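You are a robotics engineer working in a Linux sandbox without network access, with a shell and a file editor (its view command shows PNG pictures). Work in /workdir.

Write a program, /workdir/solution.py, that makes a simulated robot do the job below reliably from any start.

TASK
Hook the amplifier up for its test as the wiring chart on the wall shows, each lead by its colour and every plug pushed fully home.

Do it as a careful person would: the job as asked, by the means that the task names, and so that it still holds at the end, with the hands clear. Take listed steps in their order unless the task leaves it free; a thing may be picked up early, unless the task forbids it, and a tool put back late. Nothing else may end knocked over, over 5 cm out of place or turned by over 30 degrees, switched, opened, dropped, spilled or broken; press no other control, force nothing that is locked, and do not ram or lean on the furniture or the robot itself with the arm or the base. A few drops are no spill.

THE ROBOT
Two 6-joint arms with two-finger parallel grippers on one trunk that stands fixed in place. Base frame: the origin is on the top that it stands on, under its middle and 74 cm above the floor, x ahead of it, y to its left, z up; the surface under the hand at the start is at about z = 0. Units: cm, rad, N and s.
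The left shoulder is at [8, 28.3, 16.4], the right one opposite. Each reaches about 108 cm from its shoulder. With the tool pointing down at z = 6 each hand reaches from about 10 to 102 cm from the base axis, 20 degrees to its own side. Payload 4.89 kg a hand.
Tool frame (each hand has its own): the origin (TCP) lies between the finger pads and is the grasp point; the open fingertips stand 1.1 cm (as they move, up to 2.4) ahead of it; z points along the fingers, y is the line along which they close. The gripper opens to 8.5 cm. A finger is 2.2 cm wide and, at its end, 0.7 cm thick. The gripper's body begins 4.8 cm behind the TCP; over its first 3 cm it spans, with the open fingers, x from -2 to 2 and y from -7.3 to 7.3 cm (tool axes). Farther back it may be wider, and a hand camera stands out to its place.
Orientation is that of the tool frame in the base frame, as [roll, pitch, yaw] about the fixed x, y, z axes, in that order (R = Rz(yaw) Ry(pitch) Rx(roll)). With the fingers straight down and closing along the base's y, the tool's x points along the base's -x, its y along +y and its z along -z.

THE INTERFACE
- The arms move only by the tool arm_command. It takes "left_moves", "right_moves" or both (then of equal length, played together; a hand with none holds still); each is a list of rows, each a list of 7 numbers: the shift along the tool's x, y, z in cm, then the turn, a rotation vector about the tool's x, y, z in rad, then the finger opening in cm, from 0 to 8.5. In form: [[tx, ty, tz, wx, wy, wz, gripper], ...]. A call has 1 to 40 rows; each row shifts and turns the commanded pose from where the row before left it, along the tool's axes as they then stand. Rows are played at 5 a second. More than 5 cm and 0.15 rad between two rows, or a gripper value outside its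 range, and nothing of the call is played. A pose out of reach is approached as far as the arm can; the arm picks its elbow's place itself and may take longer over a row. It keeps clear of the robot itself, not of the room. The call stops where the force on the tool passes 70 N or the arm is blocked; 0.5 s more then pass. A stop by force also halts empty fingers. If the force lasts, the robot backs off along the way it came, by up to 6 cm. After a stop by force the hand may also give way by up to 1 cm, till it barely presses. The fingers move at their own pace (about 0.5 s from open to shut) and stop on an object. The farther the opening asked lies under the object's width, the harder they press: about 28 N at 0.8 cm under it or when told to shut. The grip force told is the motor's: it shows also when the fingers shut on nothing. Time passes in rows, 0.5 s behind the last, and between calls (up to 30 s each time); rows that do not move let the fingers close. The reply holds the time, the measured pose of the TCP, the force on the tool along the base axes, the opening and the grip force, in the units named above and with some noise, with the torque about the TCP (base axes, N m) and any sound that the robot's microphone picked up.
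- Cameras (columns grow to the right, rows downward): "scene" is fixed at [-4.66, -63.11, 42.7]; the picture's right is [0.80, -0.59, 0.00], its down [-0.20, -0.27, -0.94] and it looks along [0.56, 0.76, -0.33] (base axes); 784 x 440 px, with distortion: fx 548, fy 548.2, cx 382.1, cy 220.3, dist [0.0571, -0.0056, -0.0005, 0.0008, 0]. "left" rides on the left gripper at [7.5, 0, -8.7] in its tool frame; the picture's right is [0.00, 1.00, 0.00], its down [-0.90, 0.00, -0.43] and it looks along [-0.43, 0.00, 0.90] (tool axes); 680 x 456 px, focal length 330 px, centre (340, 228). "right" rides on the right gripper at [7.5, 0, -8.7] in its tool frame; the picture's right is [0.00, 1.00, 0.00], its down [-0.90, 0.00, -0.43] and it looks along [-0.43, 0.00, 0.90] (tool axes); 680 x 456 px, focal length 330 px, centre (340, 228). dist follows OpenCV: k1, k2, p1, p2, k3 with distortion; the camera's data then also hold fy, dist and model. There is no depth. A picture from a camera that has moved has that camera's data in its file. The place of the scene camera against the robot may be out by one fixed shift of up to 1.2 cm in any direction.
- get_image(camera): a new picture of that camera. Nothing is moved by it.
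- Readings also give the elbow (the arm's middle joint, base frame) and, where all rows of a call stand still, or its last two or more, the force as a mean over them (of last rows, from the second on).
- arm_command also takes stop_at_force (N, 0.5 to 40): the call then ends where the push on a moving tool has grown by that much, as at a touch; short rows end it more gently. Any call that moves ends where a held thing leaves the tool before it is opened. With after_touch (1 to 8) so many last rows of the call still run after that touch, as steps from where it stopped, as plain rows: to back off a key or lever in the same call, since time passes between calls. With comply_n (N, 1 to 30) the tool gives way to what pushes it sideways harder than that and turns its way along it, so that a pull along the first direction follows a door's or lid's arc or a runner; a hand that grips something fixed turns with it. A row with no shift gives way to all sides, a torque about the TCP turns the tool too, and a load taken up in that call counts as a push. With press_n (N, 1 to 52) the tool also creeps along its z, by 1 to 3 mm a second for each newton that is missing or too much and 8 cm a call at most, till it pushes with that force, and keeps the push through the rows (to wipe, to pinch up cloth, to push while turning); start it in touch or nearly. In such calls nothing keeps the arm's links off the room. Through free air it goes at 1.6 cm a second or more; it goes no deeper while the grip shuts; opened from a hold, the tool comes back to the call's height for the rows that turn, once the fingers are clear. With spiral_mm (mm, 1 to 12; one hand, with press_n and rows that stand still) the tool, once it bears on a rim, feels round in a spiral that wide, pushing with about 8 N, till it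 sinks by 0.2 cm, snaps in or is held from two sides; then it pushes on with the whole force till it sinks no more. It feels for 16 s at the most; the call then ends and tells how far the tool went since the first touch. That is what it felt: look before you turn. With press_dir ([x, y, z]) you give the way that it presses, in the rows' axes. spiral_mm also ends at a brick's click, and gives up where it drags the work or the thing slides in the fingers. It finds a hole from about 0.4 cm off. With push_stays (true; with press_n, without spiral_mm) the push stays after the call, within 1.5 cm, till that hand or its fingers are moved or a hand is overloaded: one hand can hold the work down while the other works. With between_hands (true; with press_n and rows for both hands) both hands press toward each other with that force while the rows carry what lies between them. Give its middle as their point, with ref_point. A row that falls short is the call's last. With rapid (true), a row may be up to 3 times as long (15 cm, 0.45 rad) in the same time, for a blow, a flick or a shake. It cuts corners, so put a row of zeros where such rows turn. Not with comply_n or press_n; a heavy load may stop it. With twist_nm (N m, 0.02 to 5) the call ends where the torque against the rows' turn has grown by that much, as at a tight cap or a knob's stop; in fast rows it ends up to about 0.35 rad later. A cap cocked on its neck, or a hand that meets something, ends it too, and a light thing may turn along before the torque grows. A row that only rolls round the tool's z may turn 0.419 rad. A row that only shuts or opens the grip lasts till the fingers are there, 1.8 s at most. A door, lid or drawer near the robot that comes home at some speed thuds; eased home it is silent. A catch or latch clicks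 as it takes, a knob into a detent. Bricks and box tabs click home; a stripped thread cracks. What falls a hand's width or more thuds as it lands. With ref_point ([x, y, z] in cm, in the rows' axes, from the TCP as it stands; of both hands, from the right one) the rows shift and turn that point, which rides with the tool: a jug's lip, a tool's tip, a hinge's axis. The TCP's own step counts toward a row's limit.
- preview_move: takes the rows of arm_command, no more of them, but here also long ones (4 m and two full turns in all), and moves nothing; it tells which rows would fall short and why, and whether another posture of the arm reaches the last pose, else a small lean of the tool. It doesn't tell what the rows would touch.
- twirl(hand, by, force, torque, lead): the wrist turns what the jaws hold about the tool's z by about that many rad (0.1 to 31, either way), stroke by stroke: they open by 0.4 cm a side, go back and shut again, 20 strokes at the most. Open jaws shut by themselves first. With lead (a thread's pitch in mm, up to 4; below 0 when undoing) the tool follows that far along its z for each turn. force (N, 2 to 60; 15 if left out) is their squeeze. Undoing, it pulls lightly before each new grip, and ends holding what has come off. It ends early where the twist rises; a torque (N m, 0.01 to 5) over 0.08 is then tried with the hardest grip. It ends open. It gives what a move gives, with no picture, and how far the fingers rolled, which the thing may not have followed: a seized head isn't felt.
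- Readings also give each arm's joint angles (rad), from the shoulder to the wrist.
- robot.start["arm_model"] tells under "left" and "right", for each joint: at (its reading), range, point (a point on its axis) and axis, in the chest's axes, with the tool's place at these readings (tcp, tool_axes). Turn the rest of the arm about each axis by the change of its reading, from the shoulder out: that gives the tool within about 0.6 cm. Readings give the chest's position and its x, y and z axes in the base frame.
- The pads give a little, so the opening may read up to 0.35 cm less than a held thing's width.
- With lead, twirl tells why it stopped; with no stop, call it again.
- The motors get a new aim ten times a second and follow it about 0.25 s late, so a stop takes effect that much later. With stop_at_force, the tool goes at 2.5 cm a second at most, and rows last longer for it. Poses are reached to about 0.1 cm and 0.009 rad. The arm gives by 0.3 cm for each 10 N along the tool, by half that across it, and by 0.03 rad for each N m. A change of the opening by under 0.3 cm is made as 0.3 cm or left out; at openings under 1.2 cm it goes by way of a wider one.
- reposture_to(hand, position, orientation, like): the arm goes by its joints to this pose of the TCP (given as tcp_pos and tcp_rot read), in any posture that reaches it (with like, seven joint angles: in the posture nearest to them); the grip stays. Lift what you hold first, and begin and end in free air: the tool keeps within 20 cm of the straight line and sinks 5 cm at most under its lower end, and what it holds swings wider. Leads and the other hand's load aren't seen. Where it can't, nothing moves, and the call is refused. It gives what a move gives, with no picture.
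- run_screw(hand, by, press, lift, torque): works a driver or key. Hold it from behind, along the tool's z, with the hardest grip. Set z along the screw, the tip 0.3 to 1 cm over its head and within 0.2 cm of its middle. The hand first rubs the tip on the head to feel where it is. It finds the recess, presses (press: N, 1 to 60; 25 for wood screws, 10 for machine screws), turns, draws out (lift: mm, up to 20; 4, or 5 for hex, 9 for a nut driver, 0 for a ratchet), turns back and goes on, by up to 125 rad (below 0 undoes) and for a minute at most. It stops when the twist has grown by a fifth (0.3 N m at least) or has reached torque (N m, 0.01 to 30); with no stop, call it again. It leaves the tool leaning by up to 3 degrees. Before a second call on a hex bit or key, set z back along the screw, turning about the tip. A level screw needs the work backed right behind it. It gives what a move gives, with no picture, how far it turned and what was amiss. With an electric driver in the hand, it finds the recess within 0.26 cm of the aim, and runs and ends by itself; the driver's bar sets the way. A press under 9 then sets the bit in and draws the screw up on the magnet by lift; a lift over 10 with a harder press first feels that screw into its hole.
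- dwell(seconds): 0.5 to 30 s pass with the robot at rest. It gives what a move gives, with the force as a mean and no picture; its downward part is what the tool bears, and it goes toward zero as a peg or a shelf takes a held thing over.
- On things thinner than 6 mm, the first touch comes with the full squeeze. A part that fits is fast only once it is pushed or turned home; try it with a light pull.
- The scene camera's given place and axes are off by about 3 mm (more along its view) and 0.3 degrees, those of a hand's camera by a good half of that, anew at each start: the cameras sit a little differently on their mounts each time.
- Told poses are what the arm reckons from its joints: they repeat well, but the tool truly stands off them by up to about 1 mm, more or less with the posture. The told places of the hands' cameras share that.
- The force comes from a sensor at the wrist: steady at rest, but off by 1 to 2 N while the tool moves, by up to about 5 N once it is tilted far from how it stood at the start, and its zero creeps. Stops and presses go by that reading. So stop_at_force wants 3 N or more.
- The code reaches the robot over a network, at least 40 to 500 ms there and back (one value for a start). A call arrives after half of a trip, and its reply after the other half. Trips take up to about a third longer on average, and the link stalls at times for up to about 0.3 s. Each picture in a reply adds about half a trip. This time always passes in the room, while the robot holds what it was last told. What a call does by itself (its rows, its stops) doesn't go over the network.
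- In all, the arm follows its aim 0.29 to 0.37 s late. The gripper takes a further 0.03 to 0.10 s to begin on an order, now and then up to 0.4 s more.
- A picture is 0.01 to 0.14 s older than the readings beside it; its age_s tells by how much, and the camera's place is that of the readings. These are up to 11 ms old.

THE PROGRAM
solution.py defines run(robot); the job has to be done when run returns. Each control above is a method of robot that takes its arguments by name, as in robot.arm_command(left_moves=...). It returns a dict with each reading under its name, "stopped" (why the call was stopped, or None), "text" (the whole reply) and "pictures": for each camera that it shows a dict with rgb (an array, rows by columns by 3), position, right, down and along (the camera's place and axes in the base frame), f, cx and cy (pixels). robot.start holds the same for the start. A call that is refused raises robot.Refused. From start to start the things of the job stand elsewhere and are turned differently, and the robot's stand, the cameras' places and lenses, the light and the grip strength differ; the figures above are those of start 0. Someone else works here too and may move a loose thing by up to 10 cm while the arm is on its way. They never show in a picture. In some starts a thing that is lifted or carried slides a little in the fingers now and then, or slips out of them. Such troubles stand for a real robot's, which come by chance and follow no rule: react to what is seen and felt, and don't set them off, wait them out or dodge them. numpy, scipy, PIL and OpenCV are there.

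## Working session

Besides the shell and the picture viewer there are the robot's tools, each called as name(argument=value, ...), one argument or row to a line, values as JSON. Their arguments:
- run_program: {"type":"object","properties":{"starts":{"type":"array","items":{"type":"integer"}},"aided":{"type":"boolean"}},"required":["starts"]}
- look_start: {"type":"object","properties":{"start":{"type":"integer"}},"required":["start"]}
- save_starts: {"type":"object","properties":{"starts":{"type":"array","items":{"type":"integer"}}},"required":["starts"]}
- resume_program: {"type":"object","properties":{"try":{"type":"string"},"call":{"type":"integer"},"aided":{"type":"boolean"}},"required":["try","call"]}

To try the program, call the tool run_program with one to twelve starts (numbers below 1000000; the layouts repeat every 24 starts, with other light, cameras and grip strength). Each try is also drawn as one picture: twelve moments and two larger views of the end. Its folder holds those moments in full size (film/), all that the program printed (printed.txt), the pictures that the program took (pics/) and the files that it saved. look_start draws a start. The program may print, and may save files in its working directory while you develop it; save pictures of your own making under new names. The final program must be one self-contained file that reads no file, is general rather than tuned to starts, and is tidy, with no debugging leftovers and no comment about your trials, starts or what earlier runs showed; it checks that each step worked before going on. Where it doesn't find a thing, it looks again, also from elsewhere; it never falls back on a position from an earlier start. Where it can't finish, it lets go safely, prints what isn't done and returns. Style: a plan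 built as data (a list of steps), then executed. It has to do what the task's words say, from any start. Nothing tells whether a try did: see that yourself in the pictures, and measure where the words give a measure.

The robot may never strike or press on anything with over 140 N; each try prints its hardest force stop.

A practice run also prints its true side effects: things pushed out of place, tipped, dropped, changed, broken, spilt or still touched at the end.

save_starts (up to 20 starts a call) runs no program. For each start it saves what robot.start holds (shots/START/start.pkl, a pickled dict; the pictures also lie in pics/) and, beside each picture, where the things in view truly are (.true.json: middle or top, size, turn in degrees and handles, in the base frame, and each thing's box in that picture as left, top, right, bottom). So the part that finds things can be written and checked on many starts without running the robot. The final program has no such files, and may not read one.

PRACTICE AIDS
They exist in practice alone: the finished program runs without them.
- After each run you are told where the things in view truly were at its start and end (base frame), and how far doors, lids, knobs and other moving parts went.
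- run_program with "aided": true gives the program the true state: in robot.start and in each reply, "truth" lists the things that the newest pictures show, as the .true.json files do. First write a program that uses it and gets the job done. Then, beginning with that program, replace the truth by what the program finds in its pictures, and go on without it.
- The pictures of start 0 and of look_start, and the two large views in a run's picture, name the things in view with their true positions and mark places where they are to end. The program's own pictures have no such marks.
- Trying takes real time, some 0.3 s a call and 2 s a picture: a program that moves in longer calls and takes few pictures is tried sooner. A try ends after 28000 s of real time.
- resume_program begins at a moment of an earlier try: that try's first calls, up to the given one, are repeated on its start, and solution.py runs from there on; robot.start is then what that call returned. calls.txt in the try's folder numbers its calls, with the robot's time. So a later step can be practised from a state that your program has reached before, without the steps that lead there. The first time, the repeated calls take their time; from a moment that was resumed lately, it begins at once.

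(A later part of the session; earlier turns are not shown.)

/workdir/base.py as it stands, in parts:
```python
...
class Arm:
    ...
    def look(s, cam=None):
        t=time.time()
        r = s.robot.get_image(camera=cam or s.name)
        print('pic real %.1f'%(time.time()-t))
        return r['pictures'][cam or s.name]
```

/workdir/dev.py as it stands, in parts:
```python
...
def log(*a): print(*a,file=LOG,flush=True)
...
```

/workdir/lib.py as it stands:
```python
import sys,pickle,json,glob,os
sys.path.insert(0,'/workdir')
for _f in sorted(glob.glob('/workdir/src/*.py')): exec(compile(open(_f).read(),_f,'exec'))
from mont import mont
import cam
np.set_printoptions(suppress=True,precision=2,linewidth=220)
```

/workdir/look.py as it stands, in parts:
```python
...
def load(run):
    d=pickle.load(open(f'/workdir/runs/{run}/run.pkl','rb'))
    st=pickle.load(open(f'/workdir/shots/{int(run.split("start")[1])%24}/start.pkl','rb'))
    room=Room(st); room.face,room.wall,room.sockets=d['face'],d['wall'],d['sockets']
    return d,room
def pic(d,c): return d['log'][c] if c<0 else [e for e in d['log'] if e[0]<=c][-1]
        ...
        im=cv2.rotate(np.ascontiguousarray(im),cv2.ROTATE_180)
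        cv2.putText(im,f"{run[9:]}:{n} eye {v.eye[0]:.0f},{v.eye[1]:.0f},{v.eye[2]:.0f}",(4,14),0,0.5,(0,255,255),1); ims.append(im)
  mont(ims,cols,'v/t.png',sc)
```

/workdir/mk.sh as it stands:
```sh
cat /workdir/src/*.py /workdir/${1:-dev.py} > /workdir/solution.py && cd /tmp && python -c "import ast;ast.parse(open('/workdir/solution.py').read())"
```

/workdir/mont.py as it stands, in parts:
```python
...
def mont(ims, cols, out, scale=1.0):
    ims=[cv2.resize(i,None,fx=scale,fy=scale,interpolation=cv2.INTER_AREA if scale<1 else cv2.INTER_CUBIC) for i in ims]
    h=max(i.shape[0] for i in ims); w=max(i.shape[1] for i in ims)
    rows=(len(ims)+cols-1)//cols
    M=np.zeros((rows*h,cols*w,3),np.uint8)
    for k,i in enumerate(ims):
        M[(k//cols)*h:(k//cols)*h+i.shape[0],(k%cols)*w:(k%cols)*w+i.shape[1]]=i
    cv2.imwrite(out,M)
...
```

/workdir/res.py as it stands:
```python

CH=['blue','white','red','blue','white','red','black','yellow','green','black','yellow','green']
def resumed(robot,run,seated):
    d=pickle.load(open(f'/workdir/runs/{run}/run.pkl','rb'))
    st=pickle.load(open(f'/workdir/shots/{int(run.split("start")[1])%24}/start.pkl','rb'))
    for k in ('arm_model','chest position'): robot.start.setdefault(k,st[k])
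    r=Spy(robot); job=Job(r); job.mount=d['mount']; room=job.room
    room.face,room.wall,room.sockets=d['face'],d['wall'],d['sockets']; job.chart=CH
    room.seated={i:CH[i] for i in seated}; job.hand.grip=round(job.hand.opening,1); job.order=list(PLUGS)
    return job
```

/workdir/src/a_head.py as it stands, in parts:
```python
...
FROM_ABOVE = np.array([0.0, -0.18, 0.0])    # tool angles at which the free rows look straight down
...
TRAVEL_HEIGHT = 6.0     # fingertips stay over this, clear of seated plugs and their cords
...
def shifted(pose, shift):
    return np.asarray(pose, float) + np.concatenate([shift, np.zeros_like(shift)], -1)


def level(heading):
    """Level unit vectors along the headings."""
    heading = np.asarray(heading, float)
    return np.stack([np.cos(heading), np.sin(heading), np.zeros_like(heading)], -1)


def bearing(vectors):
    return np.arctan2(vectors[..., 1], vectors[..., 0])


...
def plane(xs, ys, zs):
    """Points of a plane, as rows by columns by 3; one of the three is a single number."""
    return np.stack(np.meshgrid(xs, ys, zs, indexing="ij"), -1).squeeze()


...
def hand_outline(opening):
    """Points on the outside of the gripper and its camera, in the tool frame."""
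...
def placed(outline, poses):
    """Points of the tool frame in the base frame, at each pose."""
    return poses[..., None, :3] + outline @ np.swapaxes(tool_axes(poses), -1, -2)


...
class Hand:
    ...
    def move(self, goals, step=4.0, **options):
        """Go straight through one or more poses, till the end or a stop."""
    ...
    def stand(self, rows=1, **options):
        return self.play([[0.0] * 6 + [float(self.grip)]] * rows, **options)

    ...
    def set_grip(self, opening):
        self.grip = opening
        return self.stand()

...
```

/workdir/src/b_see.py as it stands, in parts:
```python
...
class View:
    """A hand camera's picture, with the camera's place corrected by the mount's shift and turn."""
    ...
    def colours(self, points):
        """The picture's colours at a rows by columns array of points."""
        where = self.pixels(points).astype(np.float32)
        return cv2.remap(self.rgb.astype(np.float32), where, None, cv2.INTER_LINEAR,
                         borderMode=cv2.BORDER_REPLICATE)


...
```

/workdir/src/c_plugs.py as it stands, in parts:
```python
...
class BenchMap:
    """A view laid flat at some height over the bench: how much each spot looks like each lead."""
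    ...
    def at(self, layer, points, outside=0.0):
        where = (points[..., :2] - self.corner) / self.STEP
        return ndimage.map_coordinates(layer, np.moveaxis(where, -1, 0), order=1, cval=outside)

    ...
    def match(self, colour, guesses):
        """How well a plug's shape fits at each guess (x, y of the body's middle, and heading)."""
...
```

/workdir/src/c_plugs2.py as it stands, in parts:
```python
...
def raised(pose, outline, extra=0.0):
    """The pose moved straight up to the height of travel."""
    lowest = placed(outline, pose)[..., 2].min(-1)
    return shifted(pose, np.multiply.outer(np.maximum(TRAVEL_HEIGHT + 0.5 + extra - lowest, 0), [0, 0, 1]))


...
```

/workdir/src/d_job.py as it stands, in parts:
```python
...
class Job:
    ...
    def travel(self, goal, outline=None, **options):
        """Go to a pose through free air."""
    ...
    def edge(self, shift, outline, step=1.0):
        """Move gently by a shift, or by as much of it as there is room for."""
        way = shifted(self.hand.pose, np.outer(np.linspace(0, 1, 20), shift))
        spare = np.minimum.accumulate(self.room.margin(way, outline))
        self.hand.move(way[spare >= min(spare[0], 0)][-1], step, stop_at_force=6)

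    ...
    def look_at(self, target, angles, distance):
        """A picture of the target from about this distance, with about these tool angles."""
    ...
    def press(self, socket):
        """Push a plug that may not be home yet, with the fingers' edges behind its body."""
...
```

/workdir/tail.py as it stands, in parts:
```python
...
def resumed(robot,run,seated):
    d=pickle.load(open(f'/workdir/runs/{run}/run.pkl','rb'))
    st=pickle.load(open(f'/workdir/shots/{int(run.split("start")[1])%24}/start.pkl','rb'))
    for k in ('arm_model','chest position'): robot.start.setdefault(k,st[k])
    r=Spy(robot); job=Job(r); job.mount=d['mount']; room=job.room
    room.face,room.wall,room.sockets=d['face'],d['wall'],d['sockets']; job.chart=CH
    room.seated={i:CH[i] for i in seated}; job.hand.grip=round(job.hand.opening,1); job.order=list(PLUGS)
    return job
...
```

```bash
cd /workdir; cat > exp.py <<'E'
def tr(r,tag):
    p=r.get_image(camera='left'); t=p['truth']; t=t['things'] if isinstance(t,dict) else t
    print(tag,[(q['name'],q['centre'],q.get('yaw'),q.get('tilt')) for q in t if 'black plug' in q['name']])
def run(robot):
    job=resumed(robot,RUN,[8,11,9,6]); r=job.robot; room=job.room
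    def see(tag):
        job.look_at(room.sockets[6]-[3,5,0],FROM_ABOVE,24); tr(r,tag)
    see('before')
    job.home={6,8,9,11}; job.doubtful={6}
    job.press(6); see('after')
    pickle.dump(dict(log=r.pics,mount=job.mount,sockets=job.room.sockets,face=job.room.face,wall=job.room.wall),open('run.pkl','wb'))
RUN='022_start97'
E
cat dev.py res.py exp.py > tail.py; sh mk.sh tail.py
```

```text
(no output)
```

resume_program(
  try="022_start97",
  call=169,
  aided=true,
)

```text
start 97: the program ran to its end; ended at 352 s after 37 calls; force stops 0; side effects: none; picture: runs/023_start97/film.png
truly, at the start (base frame, cm): blue patch lead middle [29.6, 47.9, 0.3]; blue plug middle [41.1, 43.9, 0.8], turned 59.0 degrees; blue plug middle [38.7, 39.8, 0.8], turned 59.0 degrees; white patch lead middle [24.5, 58.6, 0.3]; white plug middle [35.8, 57.6, 0.6], turned 73.0 degrees; white plug middle [34.4, 53.0, 0.6], turned 73.0 degrees; red patch lead middle [31.1, 19.2, 0.3]; red plug middle [42.2, 16.6, 0.6], turned 65.0 degrees; red plug middle [40.1, 12.2, 0.6], turned 65.0 degrees; black patch lead middle [31.3, 29.7, 0.3]; black plug middle [42.0, 33.1, 0.6], turned 95.0 degrees; black plug middle [42.4, 28.3, 0.6], turned 95.0 degrees; yellow patch lead middle [30.9, -9.1, 0.3]; yellow plug middle [40.3, -2.6, 0.6], turned 112.0 degrees; yellow plug middle [42.2, -7.1, 0.6], turned 112.0 degrees; green patch lead middle [24.8, 6.6, 0.3]
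truly, at the end (base frame, cm): blue patch lead middle [29.6, 47.9, 0.3]; blue plug middle [41.1, 43.9, 0.8], turned 59.0 degrees; blue plug middle [38.7, 39.8, 0.8], turned 59.0 degrees; red patch lead middle [31.4, 13.8, 0.3]; red plug middle [42.5, 16.4, 0.6], turned 85.0 degrees; red plug middle [42.6, 10.2, 0.6], turned 88.0 degrees; black patch lead middle [35.7, 14.6, 2.0]; black plug middle [46.0, 23.1, 4.0], turned 90.0 degrees; black plug middle [46.0, 6.1, 4.0], turned 90.0 degrees; yellow patch lead middle [30.9, -9.1, 0.3]; yellow plug middle [40.3, -2.6, 0.6], turned 112.0 degrees; yellow plug middle [42.2, -7.1, 0.6], turned 112.0 degrees; green patch lead middle [37.2, 0.8, 1.9]; green plug middle [47.0, 13.5, 4.0], turned 90.0 degrees
before [('black plug', [45.9, 23.1, 3.9], 90.0, 94), ('black plug', [46.0, 6.1, 4.0], 90.0, 90)]
after [('black plug', [46.0, 23.1, 4.0], 90.0, 90), ('black plug', [46.0, 6.1, 4.0], 90.0, 91)]
```

```bash
cd /workdir; grep -E "^loose|^==|^take|^note|^!!| pic$" runs/022_start108/log.txt | awk '/ pic$/{printf "%s ",$1; next} {print}' | cut -c1-200 | sed -n 1,52p; python look.py 022_start108:33,36,105,108,125,158,186,235,240,830,870,920 -c 3
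```

```text
[2] [5] [8] [11] [14] [17] [20] [23] [26] [29] loose blue(33.5,29.1,21;0.83) blue(37.5,25.7,28;0.83) green(34.4,-4.0,16;0.84) black(33.6,14.9,0;0.79) black(35.6,19.9,-1;0.76) red(30.7,10.4,-20;0.79) r
[32] loose green(35.9,-8.6,17;0.83) green(34.4,-4.0,17;0.82) yellow(36.2,-17.4,27;0.79) yellow(33.9,-13.3,27;0.73)
[35] loose blue(37.5,25.7,28;0.85) blue(33.5,29.2,21;0.85) black(33.5,15.0,-1;0.72) black(35.6,19.9,-1;0.71) white(37.9,49.0,-2;0.84) white(37.7,44.3,-1;0.83)
note order ('blue', 'white', 'red', 'yellow', 'green', 'black')
== clear_way blue after call 35
[38] loose blue(37.5,25.6,27;0.85) blue(33.5,29.1,21;0.85) black(33.5,14.8,-1;0.75) black(35.6,19.9,-1;0.73) white(37.9,49.0,-1;0.84) white(37.7,44.2,-1;0.83)
[41] loose blue(33.5,29.1,21;0.83) blue(37.5,25.6,28;0.83) green(34.4,-4.1,16;0.84) black(33.5,14.9,1;0.79) black(35.6,19.9,-1;0.77) red(30.6,10.4,-20;0.80) red(29.4,6.0,-22;0.78)
[44] loose green(35.9,-8.6,17;0.83) green(34.4,-4.0,17;0.82) yellow(36.2,-17.5,26;0.79) yellow(33.9,-13.2,27;0.74)
[47] loose blue(33.4,29.0,20;0.85) white(38.0,49.0,-1;0.84) white(37.8,44.1,-2;0.81)
== connect blue after call 47
[50] loose blue(33.5,29.1,20;0.85) blue(37.5,25.7,28;0.85) black(35.7,19.9,0;0.76) black(33.5,14.9,-1;0.75)
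take insert 0 [50] blue(33.5,29.1,20;0.85) cost 0.8 clut 0.00 ang [20. 10.  4.] at [31.5 28.2] to [40.3 46.9]
[76] loose blue(38.1,24.3,-50;0.86) black(35.1,22.8,-23;0.78) black(33.4,14.5,-28;0.75) red(30.7,10.5,-21;0.68)
take insert 3 [76] blue(38.1,24.3,-50;0.86) cost 0.1 clut 0.00 ang [-50.  15.   0.] at [36.6 26.1] to [40.1 27.6]
== clear_way white after call 100
[103] loose black(35.2,22.6,-25;0.77) black(33.5,14.4,-28;0.75) white(37.7,44.2,-1;0.83)
[106] loose green(34.4,-4.0,16;0.85) black(35.1,22.7,-23;0.78) black(33.5,14.4,-27;0.76) red(30.7,10.5,-20;0.79) red(29.4,6.0,-22;0.78)
[109] loose green(34.5,-4.0,17;0.83) green(35.9,-8.6,17;0.82) yellow(36.2,-17.4,26;0.79) yellow(34.0,-13.1,28;0.75)
[112] loose black(35.1,22.7,-24;0.79) black(33.4,14.4,-28;0.75) red(30.7,10.4,-21;0.73)
take aside [112] black(35.1,22.7,-24;0.79) cost 2.6 clut 0.00 ang [-24.   5.   0.] at [33.3 23.5] to [33.  26.2]
== connect white after call 123
[126] loose black(35.0,25.8,-13;0.74) black(33.4,14.3,-30;0.73) white(37.7,44.1,-2;0.83)
[129] loose green(34.4,-4.1,16;0.85) black(33.3,14.5,-28;0.77) black(34.9,25.8,-13;0.77) red(30.7,10.4,-20;0.80) red(29.4,6.0,-22;0.78)
[132] loose green(35.9,-8.6,17;0.83) green(34.5,-4.0,17;0.82) yellow(36.2,-17.5,26;0.80) yellow(33.9,-13.3,27;0.72)
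[135] loose red(29.4,6.0,-21;0.81)
[138] loose 
[141] loose red(29.6,6.0,-22;0.80)
[144] loose 
[147] loose black(34.9,25.7,-15;0.71) white(37.7,44.2,-1;0.81)
[150] loose black(34.9,25.9,-13;0.80) black(33.4,14.4,-29;0.65)
[153] loose green(34.3,-4.1,16;0.85) green(35.7,-8.7,16;0.84) black(33.5,14.4,-28;0.79)
[156] loose green(34.4,-4.0,17;0.87) green(35.9,-8.5,18;0.85) yellow(36.2,-17.4,27;0.82) yellow(33.9,-13.1,28;0.81)
[159] loose black(34.9,25.7,-15;0.73) white(37.7,44.2,-1;0.84)
take insert 1 [159] white(37.7,44.2,-1;0.84) cost 2.9 clut 0.03 ang [10. 10.  9.] at [35.5 43.8] to [40.2 39.1]
[183] loose black(35.0,25.8,-13;0.73) black(33.4,14.4,-30;0.72)
[186] loose green(34.4,-4.0,16;0.84) black(34.9,25.9,-13;0.77) black(33.4,14.5,-28;0.77) red(30.7,10.5,-20;0.79) red(29.4,6.0,-22;0.78)
[189] loose green(34.5,-4.0,17;0.83) green(35.9,-8.6,17;0.83) yellow(36.2,-17.4,26;0.79) yellow(33.9,-13.2,28;0.75)
[192] loose red(29.4,6.0,-21;0.81)
[195] loose 
[198] loose red(29.5,6.0,-22;0.81)
[201] loose 
[204] loose black(34.9,25.7,-15;0.74)
[207] loose black(35.0,25.9,-13;0.80) black(33.3,14.5,-29;0.71)
[210] loose green(34.3,-4.1,16;0.85) green(35.7,-8.7,16;0.84) black(33.5,14.5,-28;0.76)
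[213] loose green(34.5,-4.0,17;0.86) green(35.9,-8.6,17;0.85) yellow(36.2,-17.4,27;0.82) yellow(34.0,-13.1,28;0.80)
note FISH white 213 
[216] loose green(35.9,-8.6,17;0.83) green(34.5,-4.0,17;0.83) yellow(36.2,-17.4,27;0.79) yellow(33.9,-13.2,28;0.72)
[219] loose green(34.4,-4.1,16;0.84) black(33.4,14.5,-28;0.78) black(34.9,25.9,-13;0.77) red(30.7,10.5,-20;0.80) red(29.4,6.0,-22;0.79)
[222] loose black(35.0,25.8,-13;0.73) black(33.5,14.3,-30;0.73)
[225] loose green(35.8,-8.6,17;0.85) green(34.3,-4.1,16;0.82) yellow(33.8,-13.1,28;0.78) yellow(36.0,-17.4,27;0.71)
[228] loose green(35.8,-8.6,17;0.84) green(34.4,-4.0,17;0.84) yellow(33.9,-13.2,28;0.78) yellow(36.1,-17.4,27;0.73)
!! fish_out the fingers did not shut on the plug alone
```

View /workdir/v/t.png

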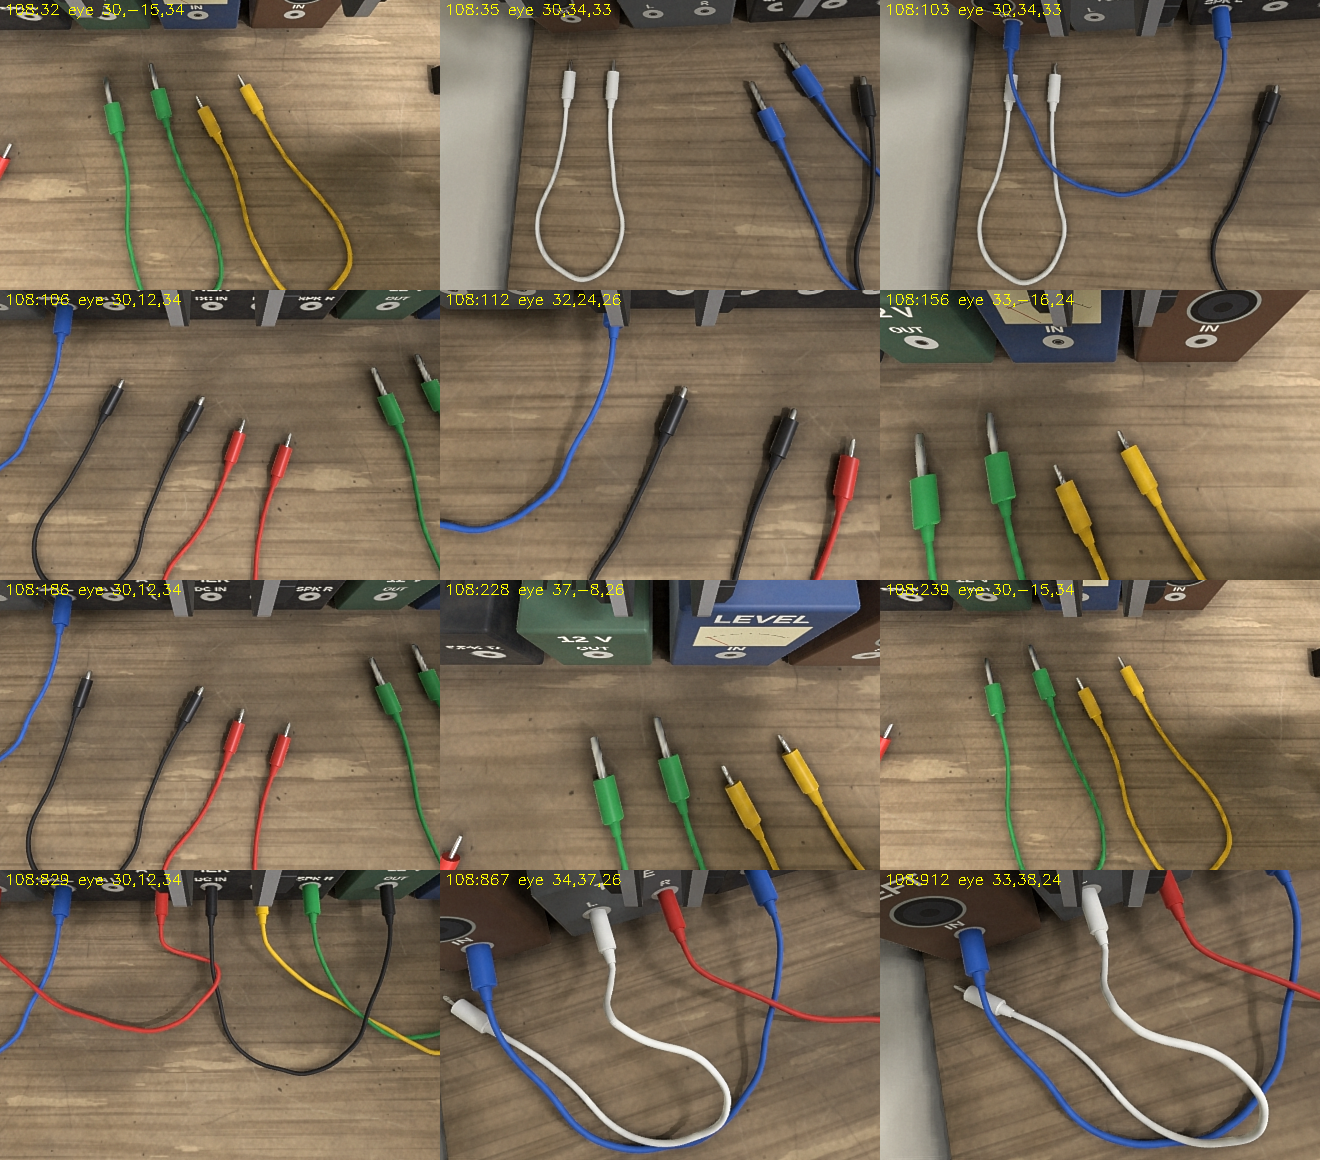

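```bash
cd /workdir; ls runs/021_start23/film runs/022_start106/film; grep -E "^\s+\[(100[0-9]|101[0-4]|1125|1165|1200)\]" runs/021_start23/log.txt | cut -c1-140;  grep -E "^\s+\[(3[6-9][0-9]|40[0-3])\]" runs/022_start106/log.txt | cut -c1-120; python look.py 021_start23:981,1165,1174,1186,1195,1204 022_start106:360,403,437 -c 3 -w -s 0.66
```

```text
runs/021_start23/film:
00_0s.png
01_46s.png
02_116s.png
03_284s.png
04_456s.png
05_719s.png
06_1007s.png
07_1249s.png
08_1541s.png
09_2108s.png
10_2593s.png
11_3123s.png

runs/022_start106/film:
00_0s.png
01_32s.png
02_69s.png
03_123s.png
04_189s.png
05_269s.png
06_405s.png
07_568s.png
08_762s.png
09_947s.png
10_1114s.png
11_1259s.png
  [1000] t=2013 (2) n=1  [45.12  8.46  5.87] F [-14.7, -3.0, 0.9] o 1.47  heard: snap
  [1001] t=2014 (2) n=1  [45.28  8.43  5.93] F [-17.0, -0.9, 0.3] o 1.47 
  [1002] t=2015 (2) n=1  [45.28  8.44  5.93] F [-24.3, -2.2, 2.9] o 1.47 
  [1003] t=2016 (2) n=1  [45.29  8.44  5.95] F [-30.0, -2.1, 2.1] o 1.47 
  [1004] t=2017 (2) n=1  [45.25  8.44  5.92] F [-10.8, -1.8, -1.9] o 1.47 
  [1005] t=2018 (3) n=1  [45.25  8.44  5.91] F [0.3, -1.7, -0.5] o 2.55  left_mean force: [0.41, -1.57, -0.39]
  [1006] t=2020 (4) n=2 {'stop_at_force': 6} [45.53  8.44  9.28] F [-0.5, -2.7, -2.1] o 2.6 
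  [1008] t=2025 (11) n=10 {'stop_at_force': 12.0} [45.73 16.45 11.74] F [-1.9, -8.5, -4.0] o 2.71 stopped in row 4 (left hand): the force on
  [1009] t=2026 (1) n=1 {'stop_at_force': 6} [45.75 16.37 11.83] F [-1.2, -8.0, -4.4] o 2.71  left_mean force: [-1.39, -8.21, -4.29]
  [1011] t=2027 (3) n=8 {'stop_at_force': 12.0} [45.6  17.01 11.68] F [-1.1, -10.0, -6.1] o 2.76 stopped in row 1 (left hand): the force on 
  [1012] t=2030 (4) n=5 {'stop_at_force': 6} [45.3  13.71  9.37] F [1.2, -1.0, 0.2] o 2.65 
  [1014] t=2032 (4) n=8 {'stop_at_force': 12.0} [44.94 16.47  9.97] F [-0.5, -6.1, -3.1] o 2.71 stopped in row 2 (left hand): the force on t
  [1125] t=2199 (3) n=6 {'stop_at_force': 12.0} [46.79 23.69 12.62] F [-1.3, -8.0, -4.8] o 2.97 stopped in row 1 (left hand): the force on t
  [1165] pic
  [1200] t=2303 (10) n=6 {'stop_at_force': 12.0} [51.04  4.65 15.12] F [1.5, 0.2, 1.2] o 2.65 stopped in row 4 (left hand): the force on the
  [360] pic
  [363] t=754 (2) n=4 {'stop_at_force': 12.0} [41.64 18.14  8.91] F [0.3, 0.0, 0.2] o 3.36 
  [364] t=757 (2) n=13 {'stop_at_force': 8} [41.67 18.11  2.49] F [-0.6, -0.5, -0.2] o 3.36 
  [365] t=758 (1) n=1  [41.67 18.11  2.5 ] F [-0.5, 0.3, 0.7] o 1.2  left_mean force: [-0.44, -0.01, 0.3]
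  [366] t=760 (1) n=1 {'stop_at_force': 6} [41.67 18.11  2.5 ] F [-0.5, 0.1, 0.1] o 1.2  left_mean force: [-0.44, 0.1, 0
  [367] t=762 (6) n=4 {'stop_at_force': 9.0} [41.52 18.2   6.09] F [-4.2, 1.1, -3.3] o 1.2 stopped in row 3 (left hand):
  [369] t=764 (3) n=3 {'stop_at_force': 9.0} [41.19 18.36  6.69] F [-5.1, 0.4, 0.6] o 1.2 stopped in row 2 (left hand): 
  [370] t=766 (5) n=4 {'stop_at_force': 6} [37.81 18.57  6.59] F [1.0, -0.6, -0.8] o 1.2 
  [371] t=771 (12) n=5 {'stop_at_force': 11.0} [37.76 18.64 15.62] F [2.4, -0.7, -7.1] o 1.2 stopped in row 5 (left hand
  [373] t=774 (7) n=3 {'stop_at_force': 11.0} [41.78 21.65 15.9 ] F [-1.1, -8.2, -9.0] o 1.2 
  [374] t=780 (16) n=14 {'stop_at_force': 11.0} [41.85 22.14  2.76] F [-0.8, 0.6, 0.7] o 1.2 
  [375] t=781 (3) n=1  [41.85 22.13  2.73] F [-1.1, 0.1, 0.3] o 2.31  left_mean force: [-0.73, 0.55, 0.32]
  [376] t=784 (5) n=4 {'stop_at_force': 6} [41.86 22.15  9.01] F [-0.8, -0.3, -1.3] o 2.37 
  [378] t=788 (6) n=3 {'stop_at_force': 12.0} [45.25 20.77 14.45] F [-1.2, -6.2, -5.9] o 2.43 stopped in row 3 (left han
  [379] t=792 (6) n=7 {'stop_at_force': 6} [44.7  17.54  9.26] F [-0.1, -0.3, 0.9] o 2.37 
  [381] t=796 (6) n=3 {'stop_at_force': 12.0} [45.51 20.99 14.21] F [-1.1, -5.3, -4.4] o 2.4 stopped in row 3 (left hand
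  [382] t=799 (5) n=7 {'stop_at_force': 6} [44.91 17.58  9.23] F [-0.1, 0.3, 1.2] o 2.31 
  [384] t=803 (6) n=7 {'stop_at_force': 12.0} [46.55 21.59 12.47] F [-0.7, -5.8, -3.8] o 2.43 stopped in row 4 (left han
  [385] t=805 (4) n=4 {'stop_at_force': 6} [46.2  18.99 10.21] F [-1.7, 1.8, 2.9] o 2.31 
  [387] t=809 (6) n=4 {'stop_at_force': 12.0} [45.69 12.51 12.27] F [-1.5, 5.3, -3.7] o 2.37 stopped in row 4 (left hand
  [388] t=812 (4) n=5 {'stop_at_force': 6} [44.84 15.75  9.54] F [0.0, 0.1, 0.6] o 2.37 
  [390] t=816 (6) n=6 {'stop_at_force': 12.0} [47.42 19.82 13.73] F [-3.1, 0.3, -3.9] o 2.31 stopped in row 4 (left hand
  [391] t=819 (5) n=6 {'stop_at_force': 6} [44.08 20.09  9.54] F [0.0, -0.1, 0.5] o 2.37 
  [393] t=822 (6) n=6 {'stop_at_force': 12.0} [42.12 21.43 14.15] F [0.4, -4.5, -4.2] o 2.4 stopped in row 4 (left hand)
  [394] t=826 (6) n=7 {'stop_at_force': 6} [42.46 18.05  9.18] F [-0.4, -0.1, 0.8] o 2.31 
  [396] t=831 (10) n=4 {'stop_at_force': 12.0} [42.54 14.54 17.79] F [0.4, -3.9, -5.9] o 2.4 stopped in row 3 (left hand
  [397] t=834 (7) n=7 {'stop_at_force': 6} [42.86 11.24 11.98] F [-0.4, 0.2, 0.3] o 2.37 
  [399] t=839 (8) n=6 {'stop_at_force': 12.0} [42.87 17.42 16.19] F [-0.5, 0.5, 0.4] o 2.37 stopped in row 3 (left hand)
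  [400] t=842 (8) n=7 {'stop_at_force': 6} [40.33 19.81 10.22] F [0.0, 0.1, 0.2] o 2.37 
  [402] t=850 (11) n=4 {'stop_at_force': 12.0} [49.85  9.98 17.08] F [-0.8, -0.7, -0.6] o 2.37 
  [403] pic
```

View /workdir/v/t.png

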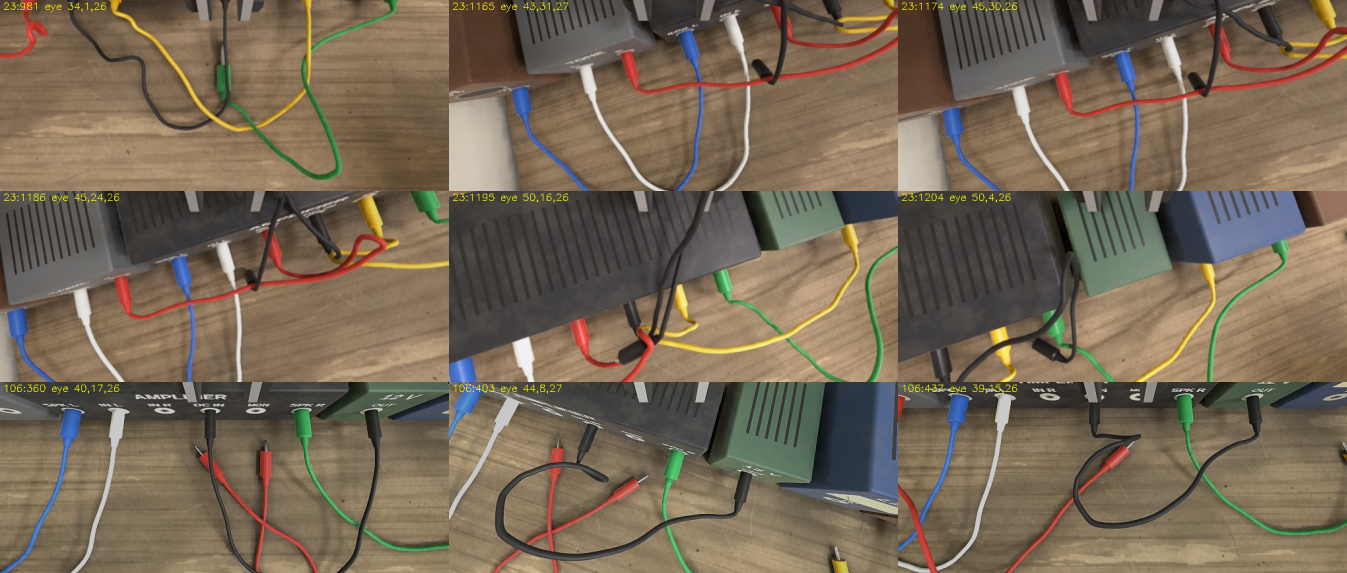

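```bash
cd /workdir; cat > exp.py <<'E'
def run(robot):
    job=resumed(robot,'022_start106',[8,11,9,6,4,1,3,0]); r=job.robot; room=job.room; hand=job.hand
    def see(): r.get_image(camera='left')
    print(hand.pose); see(); r.get_image(camera='scene')
    for op in (5.0,8.5):
        hand.set_grip(op); hand.stand(2); see(); print(op,hand.force)
    print(hand.move(shifted(hand.pose,[0,0,14]),2.0,stop_at_force=8)['stopped'],hand.pose,hand.force); see(); r.get_image(camera='scene')
E
cat dev.py res.py exp.py > tail.py; sh mk.sh tail.py
```

```text
(no output)
```

resume_program(
  try="022_start106",
  call=376,
)

```text
start 106: the program ran to its end; ended at 797 s after 11 calls; force stops 0; side effects: none; picture: runs/024_start106/film.png
truly, at the start (base frame, cm): blue patch lead middle [24.9, 38.7, 0.3]; blue plug middle [36.8, 41.0, 0.8], turned 89.0 degrees; blue plug middle [36.8, 36.2, 0.8], turned 89.0 degrees; white patch lead middle [21.1, 52.9, 0.3]; white plug middle [32.1, 49.7, 0.6], turned 61.0 degrees; white plug middle [29.7, 45.5, 0.6], turned 61.0 degrees; red patch lead middle [31.1, 16.2, 0.3]; red plug middle [42.3, 18.5, 0.6], turned 90.0 degrees; red plug middle [42.3, 13.7, 0.6], turned 90.0 degrees; black patch lead middle [27.5, 25.0, 0.3]; black plug middle [37.6, 29.8, 0.6], turned 103.0 degrees; black plug middle [38.7, 25.2, 0.6], turned 103.0 degrees; yellow patch lead middle [31.2, -18.1, 0.3]; yellow plug middle [40.7, -11.7, 0.6], turned 111.0 degrees; yellow plug middle [42.5, -16.2, 0.6], turned 111.0 degrees; green patch lead middle [24.5, 4.0, 0.3]
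truly, at the end (base frame, cm): blue patch lead middle [36.0, 42.5, 2.1]; blue plug middle [47.0, 52.7, 4.0], turned 90.0 degrees; blue plug middle [47.0, 32.5, 4.0], turned 90.0 degrees; white patch lead middle [35.6, 36.1, 1.9]; white plug middle [46.2, 44.3, 4.0], turned 90.0 degrees; white plug middle [46.2, 27.7, 4.0], turned 90.0 degrees; red patch lead middle [32.9, 19.4, 0.4]; red plug middle [42.6, 22.1, 0.6], turned -73.0 degrees; red plug middle [42.1, 12.7, 0.6], turned -129.0 degrees; black patch lead middle [41.3, 13.6, 7.4]; black plug middle [45.9, 18.0, 4.0], turned 92.0 degrees; black plug middle [45.9, 1.2, 4.0], turned 87.0 degrees; yellow patch lead middle [30.7, -18.6, 0.3]; yellow plug middle [40.7, -11.7, 0.6], turned 112.0 degrees; yellow plug middle [42.3, -20.3, 0.6], turned 91.0 degrees; green patch lead middle [37.3, -4.2, 1.9]
[41.86 22.16  9.02 -0.    0.08  0.01]
5.0 [-0.3  0.1 -1.2]
8.5 [-0.3  0.6 -1.2]
None [41.82 22.16 23.   -0.    0.08  0.01] [-0.4 -0.2 -0.6]
```

```bash
cd /workdir; ls runs/024_start106/pics; cat mont.py; python - <<'E'
import cv2,glob,numpy as np
from mont import mont
fs=sorted(glob.glob('runs/024_start106/pics/*.png')); ims=[]
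for f in fs:
    im=cv2.imread(f)
    if 'scene' in f: im=cv2.resize(im[60:288,280:620],(680,456))
    cv2.putText(im,f[-13:],(4,14),0,0.5,(0,255,255),1); ims.append(im)
mont(ims[-6:],3,'v/t.png',0.75)
E
```

```text
427_left.json
427_left.png
428_scene.json
428_scene.png
431_left.json
431_left.png
434_left.json
434_left.png
436_left.json
436_left.png
437_scene.json
437_scene.png
import sys, cv2, numpy as np
def mont(ims, cols, out, scale=1.0):
    ims=[cv2.resize(i,None,fx=scale,fy=scale,interpolation=cv2.INTER_AREA if scale<1 else cv2.INTER_CUBIC) for i in ims]
    h=max(i.shape[0] for i in ims); w=max(i.shape[1] for i in ims)
    rows=(len(ims)+cols-1)//cols
    M=np.zeros((rows*h,cols*w,3),np.uint8)
    for k,i in enumerate(ims):
        M[(k//cols)*h:(k//cols)*h+i.shape[0],(k%cols)*w:(k%cols)*w+i.shape[1]]=i
    cv2.imwrite(out,M)
if __name__=='__main__':
    out,cols,scale=sys.argv[1],int(sys.argv[2]),float(sys.argv[3])
    ims=[]
    for f in sys.argv[4:]:
        i=cv2.imread(f); cv2.putText(i,f[-32:],(4,14),0,0.5,(0,255,255),1); ims.append(i)
    mont(ims,cols,out,scale)
```

View /workdir/v/t.png

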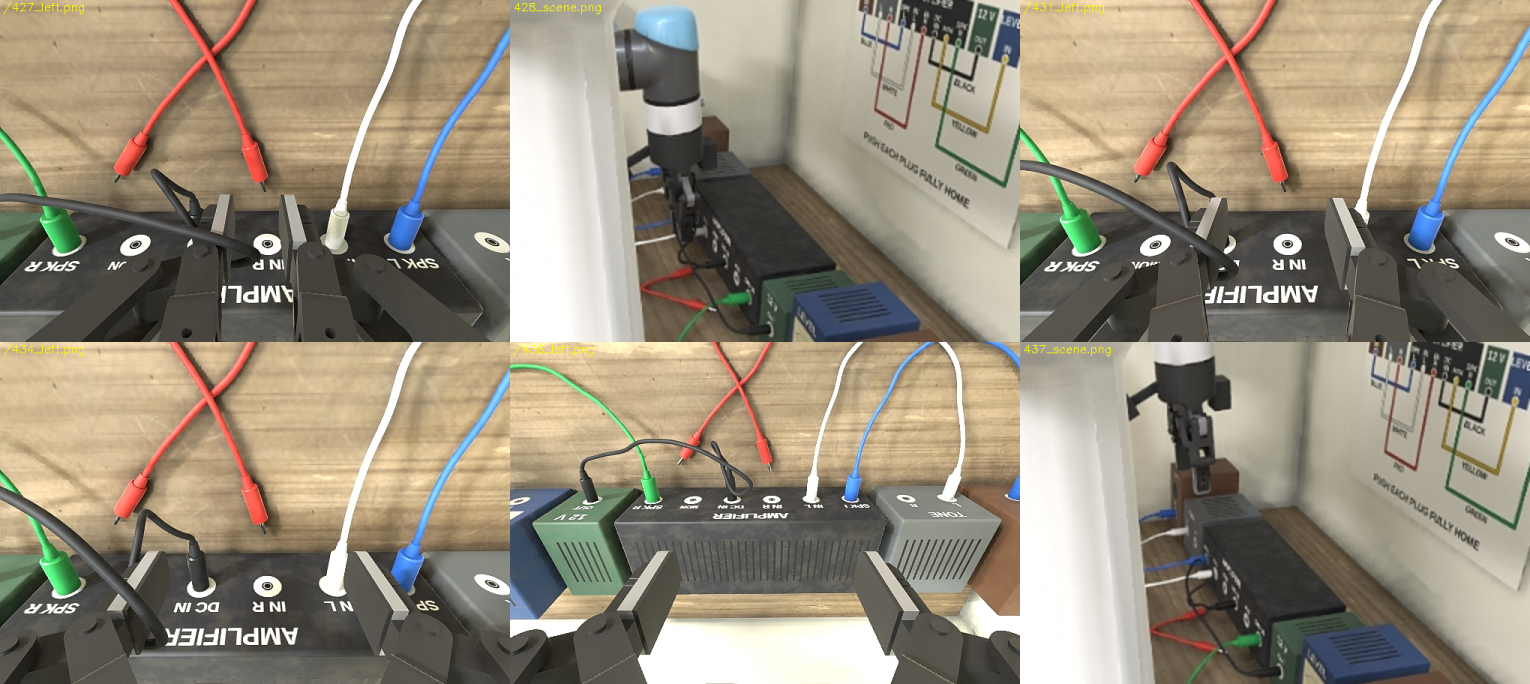

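```bash
cd /workdir; cat > exp.py <<'E'
def run(robot):
    job=resumed(robot,'022_start106',[8,11,9,6,4,1,3,0]); r=job.robot; room=job.room; hand=job.hand
    p0=hand.pose.copy()
    def go(tag,p):
        s=hand.move(p,2.0,stop_at_force=8)['stopped']; print(tag,bool(s),hand.pose[:3],hand.force)
    go('up narrow',shifted(p0,[0,0,14]))
    go('back',p0)
    go('side narrow',shifted(p0,[3,4,10]))
    go('back',p0)
    hand.set_grip(8.5)
    go('side open',shifted(p0,[3,4,10]))
    go('up open',shifted(p0,[3,4,16]))
E
cat dev.py res.py exp.py > tail.py; sh mk.sh tail.py
```

```text
(no output)
```

resume_program(
  try="022_start106",
  call=376,
)

```text
start 106: the program ran to its end; ended at 800 s after 7 calls; force stops 0; side effects: rig black lead is still touched; picture: runs/025_start106/film.png
truly, at the start (base frame, cm): blue patch lead middle [24.9, 38.7, 0.3]; blue plug middle [36.8, 41.0, 0.8], turned 89.0 degrees; blue plug middle [36.8, 36.2, 0.8], turned 89.0 degrees; white patch lead middle [21.1, 52.9, 0.3]; white plug middle [32.1, 49.7, 0.6], turned 61.0 degrees; white plug middle [29.7, 45.5, 0.6], turned 61.0 degrees; red patch lead middle [31.1, 16.2, 0.3]; red plug middle [42.3, 18.5, 0.6], turned 90.0 degrees; red plug middle [42.3, 13.7, 0.6], turned 90.0 degrees; black patch lead middle [27.5, 25.0, 0.3]; black plug middle [37.6, 29.8, 0.6], turned 103.0 degrees; black plug middle [38.7, 25.2, 0.6], turned 103.0 degrees; yellow patch lead middle [31.2, -18.1, 0.3]; yellow plug middle [40.7, -11.7, 0.6], turned 111.0 degrees; yellow plug middle [42.5, -16.2, 0.6], turned 111.0 degrees; green patch lead middle [24.5, 4.0, 0.3]
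truly, at the end (base frame, cm): blue patch lead middle [36.0, 42.5, 2.1]; blue plug middle [47.0, 52.7, 4.0], turned 90.0 degrees; blue plug middle [47.0, 32.5, 4.0], turned 90.0 degrees; white patch lead middle [35.6, 36.1, 1.9]; white plug middle [46.2, 44.3, 4.0], turned 90.0 degrees; white plug middle [46.2, 27.7, 4.0], turned 90.0 degrees; red patch lead middle [32.9, 19.4, 0.4]; red plug middle [42.6, 22.1, 0.6], turned -73.0 degrees; red plug middle [42.1, 12.7, 0.6], turned -129.0 degrees; black patch lead middle [42.5, 13.6, 10.2]; black plug middle [45.9, 18.1, 4.2], turned 90.0 degrees; black plug middle [45.9, 1.2, 4.1], turned 86.0 degrees; yellow patch lead middle [30.7, -18.6, 0.3]; yellow plug middle [40.7, -11.7, 0.6], turned 112.0 degrees; yellow plug middle [42.3, -20.3, 0.6], turned 91.0 degrees; green patch lead middle [37.3, -4.2, 1.9]
up narrow True [41.84 21.96 13.12] [ 0.2 -5.1 -3.2]
back False [41.86 22.29  9.11] [-0.6  0.1  0. ]
side narrow True [42.82 23.4  12.12] [-0.5 -4.1 -2.7]
back False [41.83 22.26  9.11] [-0.4  0.3  0.2]
side open True [43.05 23.76 12.86] [-0.7 -1.  -5. ]
up open True [43.02 23.9  13.06] [-0.9 -1.  -6.9]
```

```bash
cd /workdir; cat > exp.py <<'E'
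def run(robot):
    job=resumed(robot,'022_start106',[8,11,9,6,4,1,3,0]); r=job.robot; room=job.room; hand=job.hand
    p0=hand.pose.copy()
    def go(p,f=8): return bool(hand.move(p,2.0,stop_at_force=f)['stopped'])
    def shed():
        out=[]
        for k in range(5):
            F=hand.force.copy(); hand.set_grip(8.5); o=hand_outline(8.5)
            high=placed(o,hand.pose)[:,2].min()-TRAVEL_HEIGHT-0.5
            job.edge(4.5*level(bearing(F))-[0,0,np.clip(high,0,8)],o)
            s=go(shifted(hand.pose,[0,0,25-hand.pose[2]])); out.append((F.round().tolist(),s))
            if not s: break
        return out
    print(go(shifted(p0,[3,4,10]),12),shed())
    for sock,side in ((3,1),(0,-1),(4,-1),(1,1),(8,1),(3,-1),(11,-1)):
        hand.grip=2.3; o=hand_outline(2.3)
        p=np.array([room.face-5.6,room.sockets[sock,1],2.5,0,0.1,0.0])
        try:
            job.travel(raised(p,o)); go(p); hand.set_grip(1.2)
            go(shifted(p,[-2,3.5*side,0]),5); s=go(shifted(hand.pose,[0,5*side,20]),10); hand.set_grip(2.3)
            print(sock,side,'hooked' if s else 'free',shed() if s else '')
        except Setback as e: print(sock,e)
E
cat dev.py res.py exp.py > tail.py; sh mk.sh tail.py
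```

```text
(no output)
```

resume_program(
  try="022_start106",
  call=376,
)

```text
start 106: the program ran to its end; ended at 1027 s after 67 calls; force stops 0; side effects: none; picture: runs/026_start106/film.png
truly, at the start (base frame, cm): blue patch lead middle [24.9, 38.7, 0.3]; blue plug middle [36.8, 41.0, 0.8], turned 89.0 degrees; blue plug middle [36.8, 36.2, 0.8], turned 89.0 degrees; white patch lead middle [21.1, 52.9, 0.3]; white plug middle [32.1, 49.7, 0.6], turned 61.0 degrees; white plug middle [29.7, 45.5, 0.6], turned 61.0 degrees; red patch lead middle [31.1, 16.2, 0.3]; red plug middle [42.3, 18.5, 0.6], turned 90.0 degrees; red plug middle [42.3, 13.7, 0.6], turned 90.0 degrees; black patch lead middle [27.5, 25.0, 0.3]; black plug middle [37.6, 29.8, 0.6], turned 103.0 degrees; black plug middle [38.7, 25.2, 0.6], turned 103.0 degrees; yellow patch lead middle [31.2, -18.1, 0.3]; yellow plug middle [40.7, -11.7, 0.6], turned 111.0 degrees; yellow plug middle [42.5, -16.2, 0.6], turned 111.0 degrees; green patch lead middle [24.5, 4.0, 0.3]
truly, at the end (base frame, cm): blue patch lead middle [36.2, 42.6, 2.4]; blue plug middle [47.0, 32.5, 4.0], turned 90.0 degrees; white patch lead middle [36.9, 35.2, 4.1]; white plug middle [46.2, 44.3, 4.0], turned 90.0 degrees; white plug middle [46.2, 27.7, 4.0], turned 91.0 degrees; red patch lead middle [32.9, 19.4, 0.4]; red plug middle [42.6, 22.1, 0.6], turned -73.0 degrees; red plug middle [42.1, 12.7, 0.6], turned -129.0 degrees; black patch lead middle [40.9, 11.5, 7.0]; black plug middle [45.9, 18.1, 4.0], turned 90.0 degrees; black plug middle [45.9, 1.1, 4.0], turned 89.0 degrees; yellow patch lead middle [30.7, -18.6, 0.3]; yellow plug middle [40.8, -11.9, 0.6], turned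 113.0 degrees; yellow plug middle [42.4, -20.6, 0.6], turned 92.0 degrees; green patch lead middle [37.9, -4.0, 3.8]; green plug middle [47.0, 8.5, 4.0], turned 90.0 degrees
True [([0.0, -6.0, -3.0], False)]
3 1 free 
0 the arm was held up on its way
4 -1 hooked [([-1.0, 0.0, -0.0], True), ([1.0, 0.0, -2.0], False)]
1 1 hooked [([-1.0, 1.0, 0.0], False)]
8 1 hooked [([-1.0, -0.0, 0.0], False)]
3 -1 hooked [([-2.0, 1.0, -1.0], False)]
11 -1 hooked [([-3.0, -0.0, -0.0], False)]
```

```bash
cd /workdir; python - <<'E'
import glob,re
rows=[]
for f in sorted(glob.glob('runs/02[12]_*/log.txt')):
    cur=None
    for l in open(f):
        m=re.match(r'take (\w+)( \d+)? \[(\d+)\] (\w+)\(.*;(.*)\) cost (\S+) clut (\S+)',l)
        if m:
            cur=dict(run=f[14:-8],kind=m[1],call=m[3],col=m[4],score=float(m[5]),cost=float(m[6]),clut=float(m[7]),bad='',stop=0); rows.append(cur)
        elif l.startswith('note FISH') or l.startswith('note inspect'): cur=None
        elif cur and l.startswith('!!') and not cur['bad']: cur['bad']=' '.join(l.split()[2:])[:22]
        elif cur and 'giveway' in l: cur['stop']+=1
print(len(rows))
for r in sorted(rows,key=lambda r:(r['kind']=='drag',r['clut'])):
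    if r['clut']>0.1 or r['bad'] or r['stop'] or (r['score']<0.72 and r['col']!='black'): print(*r.values())
E
cat > maps.py <<'E'
# usage: maps.py RUN:call:x:y ...  -> flat crop and likeness colours
exec(open('/workdir/look.py').read().split("if __name__")[0])
COL=dict(blue=(255,60,0),green=(0,200,0),red=(0,0,255),yellow=(0,220,255),white=(255,255,255),black=(255,0,255))
ims=[]
for a in sys.argv[1:]:
    run,c,x,y=a.split(':'); d,room=load(run); n,p,_=pic(d,int(c)); v=View(p,d['mount']); b=BenchMap(v,room)
    pts=plane(float(x)+np.arange(6,-9,-0.05),float(y)+np.arange(5,-5,-0.05),0.7)
    im=v.colours(pts)[...,::-1]; im=np.clip(im*110/np.median(im),0,255).astype(np.uint8)
    m=np.clip(sum(b.at(b.likeness[k],pts)[...,None]*np.array(COL[k]) for k in COL),0,255).astype(np.uint8)
    cv2.putText(im,f"{run[9:]}:{n}",(4,14),0,0.5,(0,255,255),1); ims.append(np.hstack([im,m]))
mont(ims,4,'v/t.png')
E
python maps.py 021_start23:981:38:0 022_start106:360:42:18 022_start108:103:37:47 022_start108:867:38:49 022_start108:183:37:47 022_start103:276:33:59 021_start29:232:40:42 021_start20:341:38:26
```

```text
394
23 insert 461 green 0.8 2.4 0.0 the lead is caught 3
23 insert 488 green 0.72 0.8 0.0 the lead is caught 3
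23 insert 515 green 0.71 0.5 0.0 the lead is caught 3
23 insert 541 green 0.66 0.9 0.0 the lead is caught 3
100 insert 346 red 0.82 0.4 0.0  1
103 insert 511 yellow 0.49 0.3 0.0  0
106 insert 143 black 0.8 0.3 0.0  1
23 insert 666 yellow 0.7 1.8 0.02  0
108 insert 923 white 0.82 1.5 0.02 the pin did not find t 0
98 insert 192 white 0.81 0.5 0.02  1
63 insert 285 white 0.83 2.5 0.03  1
103 insert 331 white 0.71 0.5 0.03  0
23 insert 981 green 0.53 0.5 0.05 no place to look from 61
23 insert 319 red 0.8 3.5 0.08 something is in the fi 0
23 insert 345 red 0.8 7.4 0.11  0
23 insert 748 green 0.72 1.6 0.11 something is in the fi 0
109 aside 283 blue 0.84 4.1 0.12  0
23 aside 711 green 0.7 3.5 0.17 the lead is caught 3
63 insert 540 red 0.82 1.7 0.17  1
118 aside 443 yellow 0.82 2.7 0.17  0
23 insert 757 green 0.74 5.3 0.18 something is in the fi 0
33 insert 394 green 0.84 1.0 0.19  0
103 insert 404 white 0.76 1.7 0.19  0
23 insert 1390 black 0.62 1.6 0.21 the plug slipped out o 0
109 insert 429 yellow 0.81 2.0 0.23  0
21 aside 47 green 0.84 3.3 0.24  0
23 insert 1458 black 0.38 2.6 0.24  0
24 aside 132 blue 0.86 1.2 0.24  0
24 insert 397 green 0.79 2.2 0.24  0
23 insert 395 green 0.72 1.6 0.25  1
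23 insert 766 green 0.73 9.6 0.26 the lead is caught 3
107 insert 70 green 0.82 2.7 0.33  0
23 aside 601 green 0.75 1.2 0.35 the lead is caught 3
100 aside 128 black 0.79 2.5 0.43  0
106 aside 360 red 0.65 4.6 0.61  9
23 insert 310 red 0.8 5.2 0.67 something is in the fi 0
63 aside 156 black 0.76 2.2 0.85 the fingers did not sh 0
21 aside 189 blue 0.75 9.0 0.9 something is in the fi 0
103 aside 317 white 0.62 4.9 0.9  0
20 aside 341 black 0.55 12.2 1.34 the lead is caught 3
23 aside 289 red 0.76 11.7 1.89 something is in the fi 0
17 drag 374 white 0.82 2.6 0.0 the fingers did not sh 0
27 drag 279 white 0.78 4.1 0.31  0
21 drag 213 blue 0.73 2.2 0.72  0
33 drag 209 blue 0.71 2.4 0.72  0
109 drag 332 red 0.82 2.1 0.81  0
16 drag 381 yellow 0.8 1.9 0.85  0
21 drag 198 blue 0.76 10.3 0.88  0
63 drag 630 yellow 0.63 3.7 0.89  0
17 drag 456 yellow 0.7 3.2 0.95  0
32 drag 316 blue 0.8 2.0 1.06  0
107 drag 59 green 0.83 4.6 1.07  0
27 drag 181 blue 0.83 4.0 1.08  0
102 drag 347 red 0.82 1.2 1.08  0
32 drag 385 white 0.56 4.9 1.13  0
108 drag 901 white 0.39 6.2 1.37 the fingers did not sh 0
23 drag 627 yellow 0.72 0.6 1.38  0
106 drag 437 red 0.65 2.4 1.38  0
107 drag 47 green 0.84 6.6 1.38  0
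106 drag 403 red 0.67 1.2 1.53  0
108 drag 912 white 0.45 9.6 1.8  0
23 drag 298 red 0.76 11.9 2.23  0
103 drag 276 white 0.59 7.5 2.71  0
```

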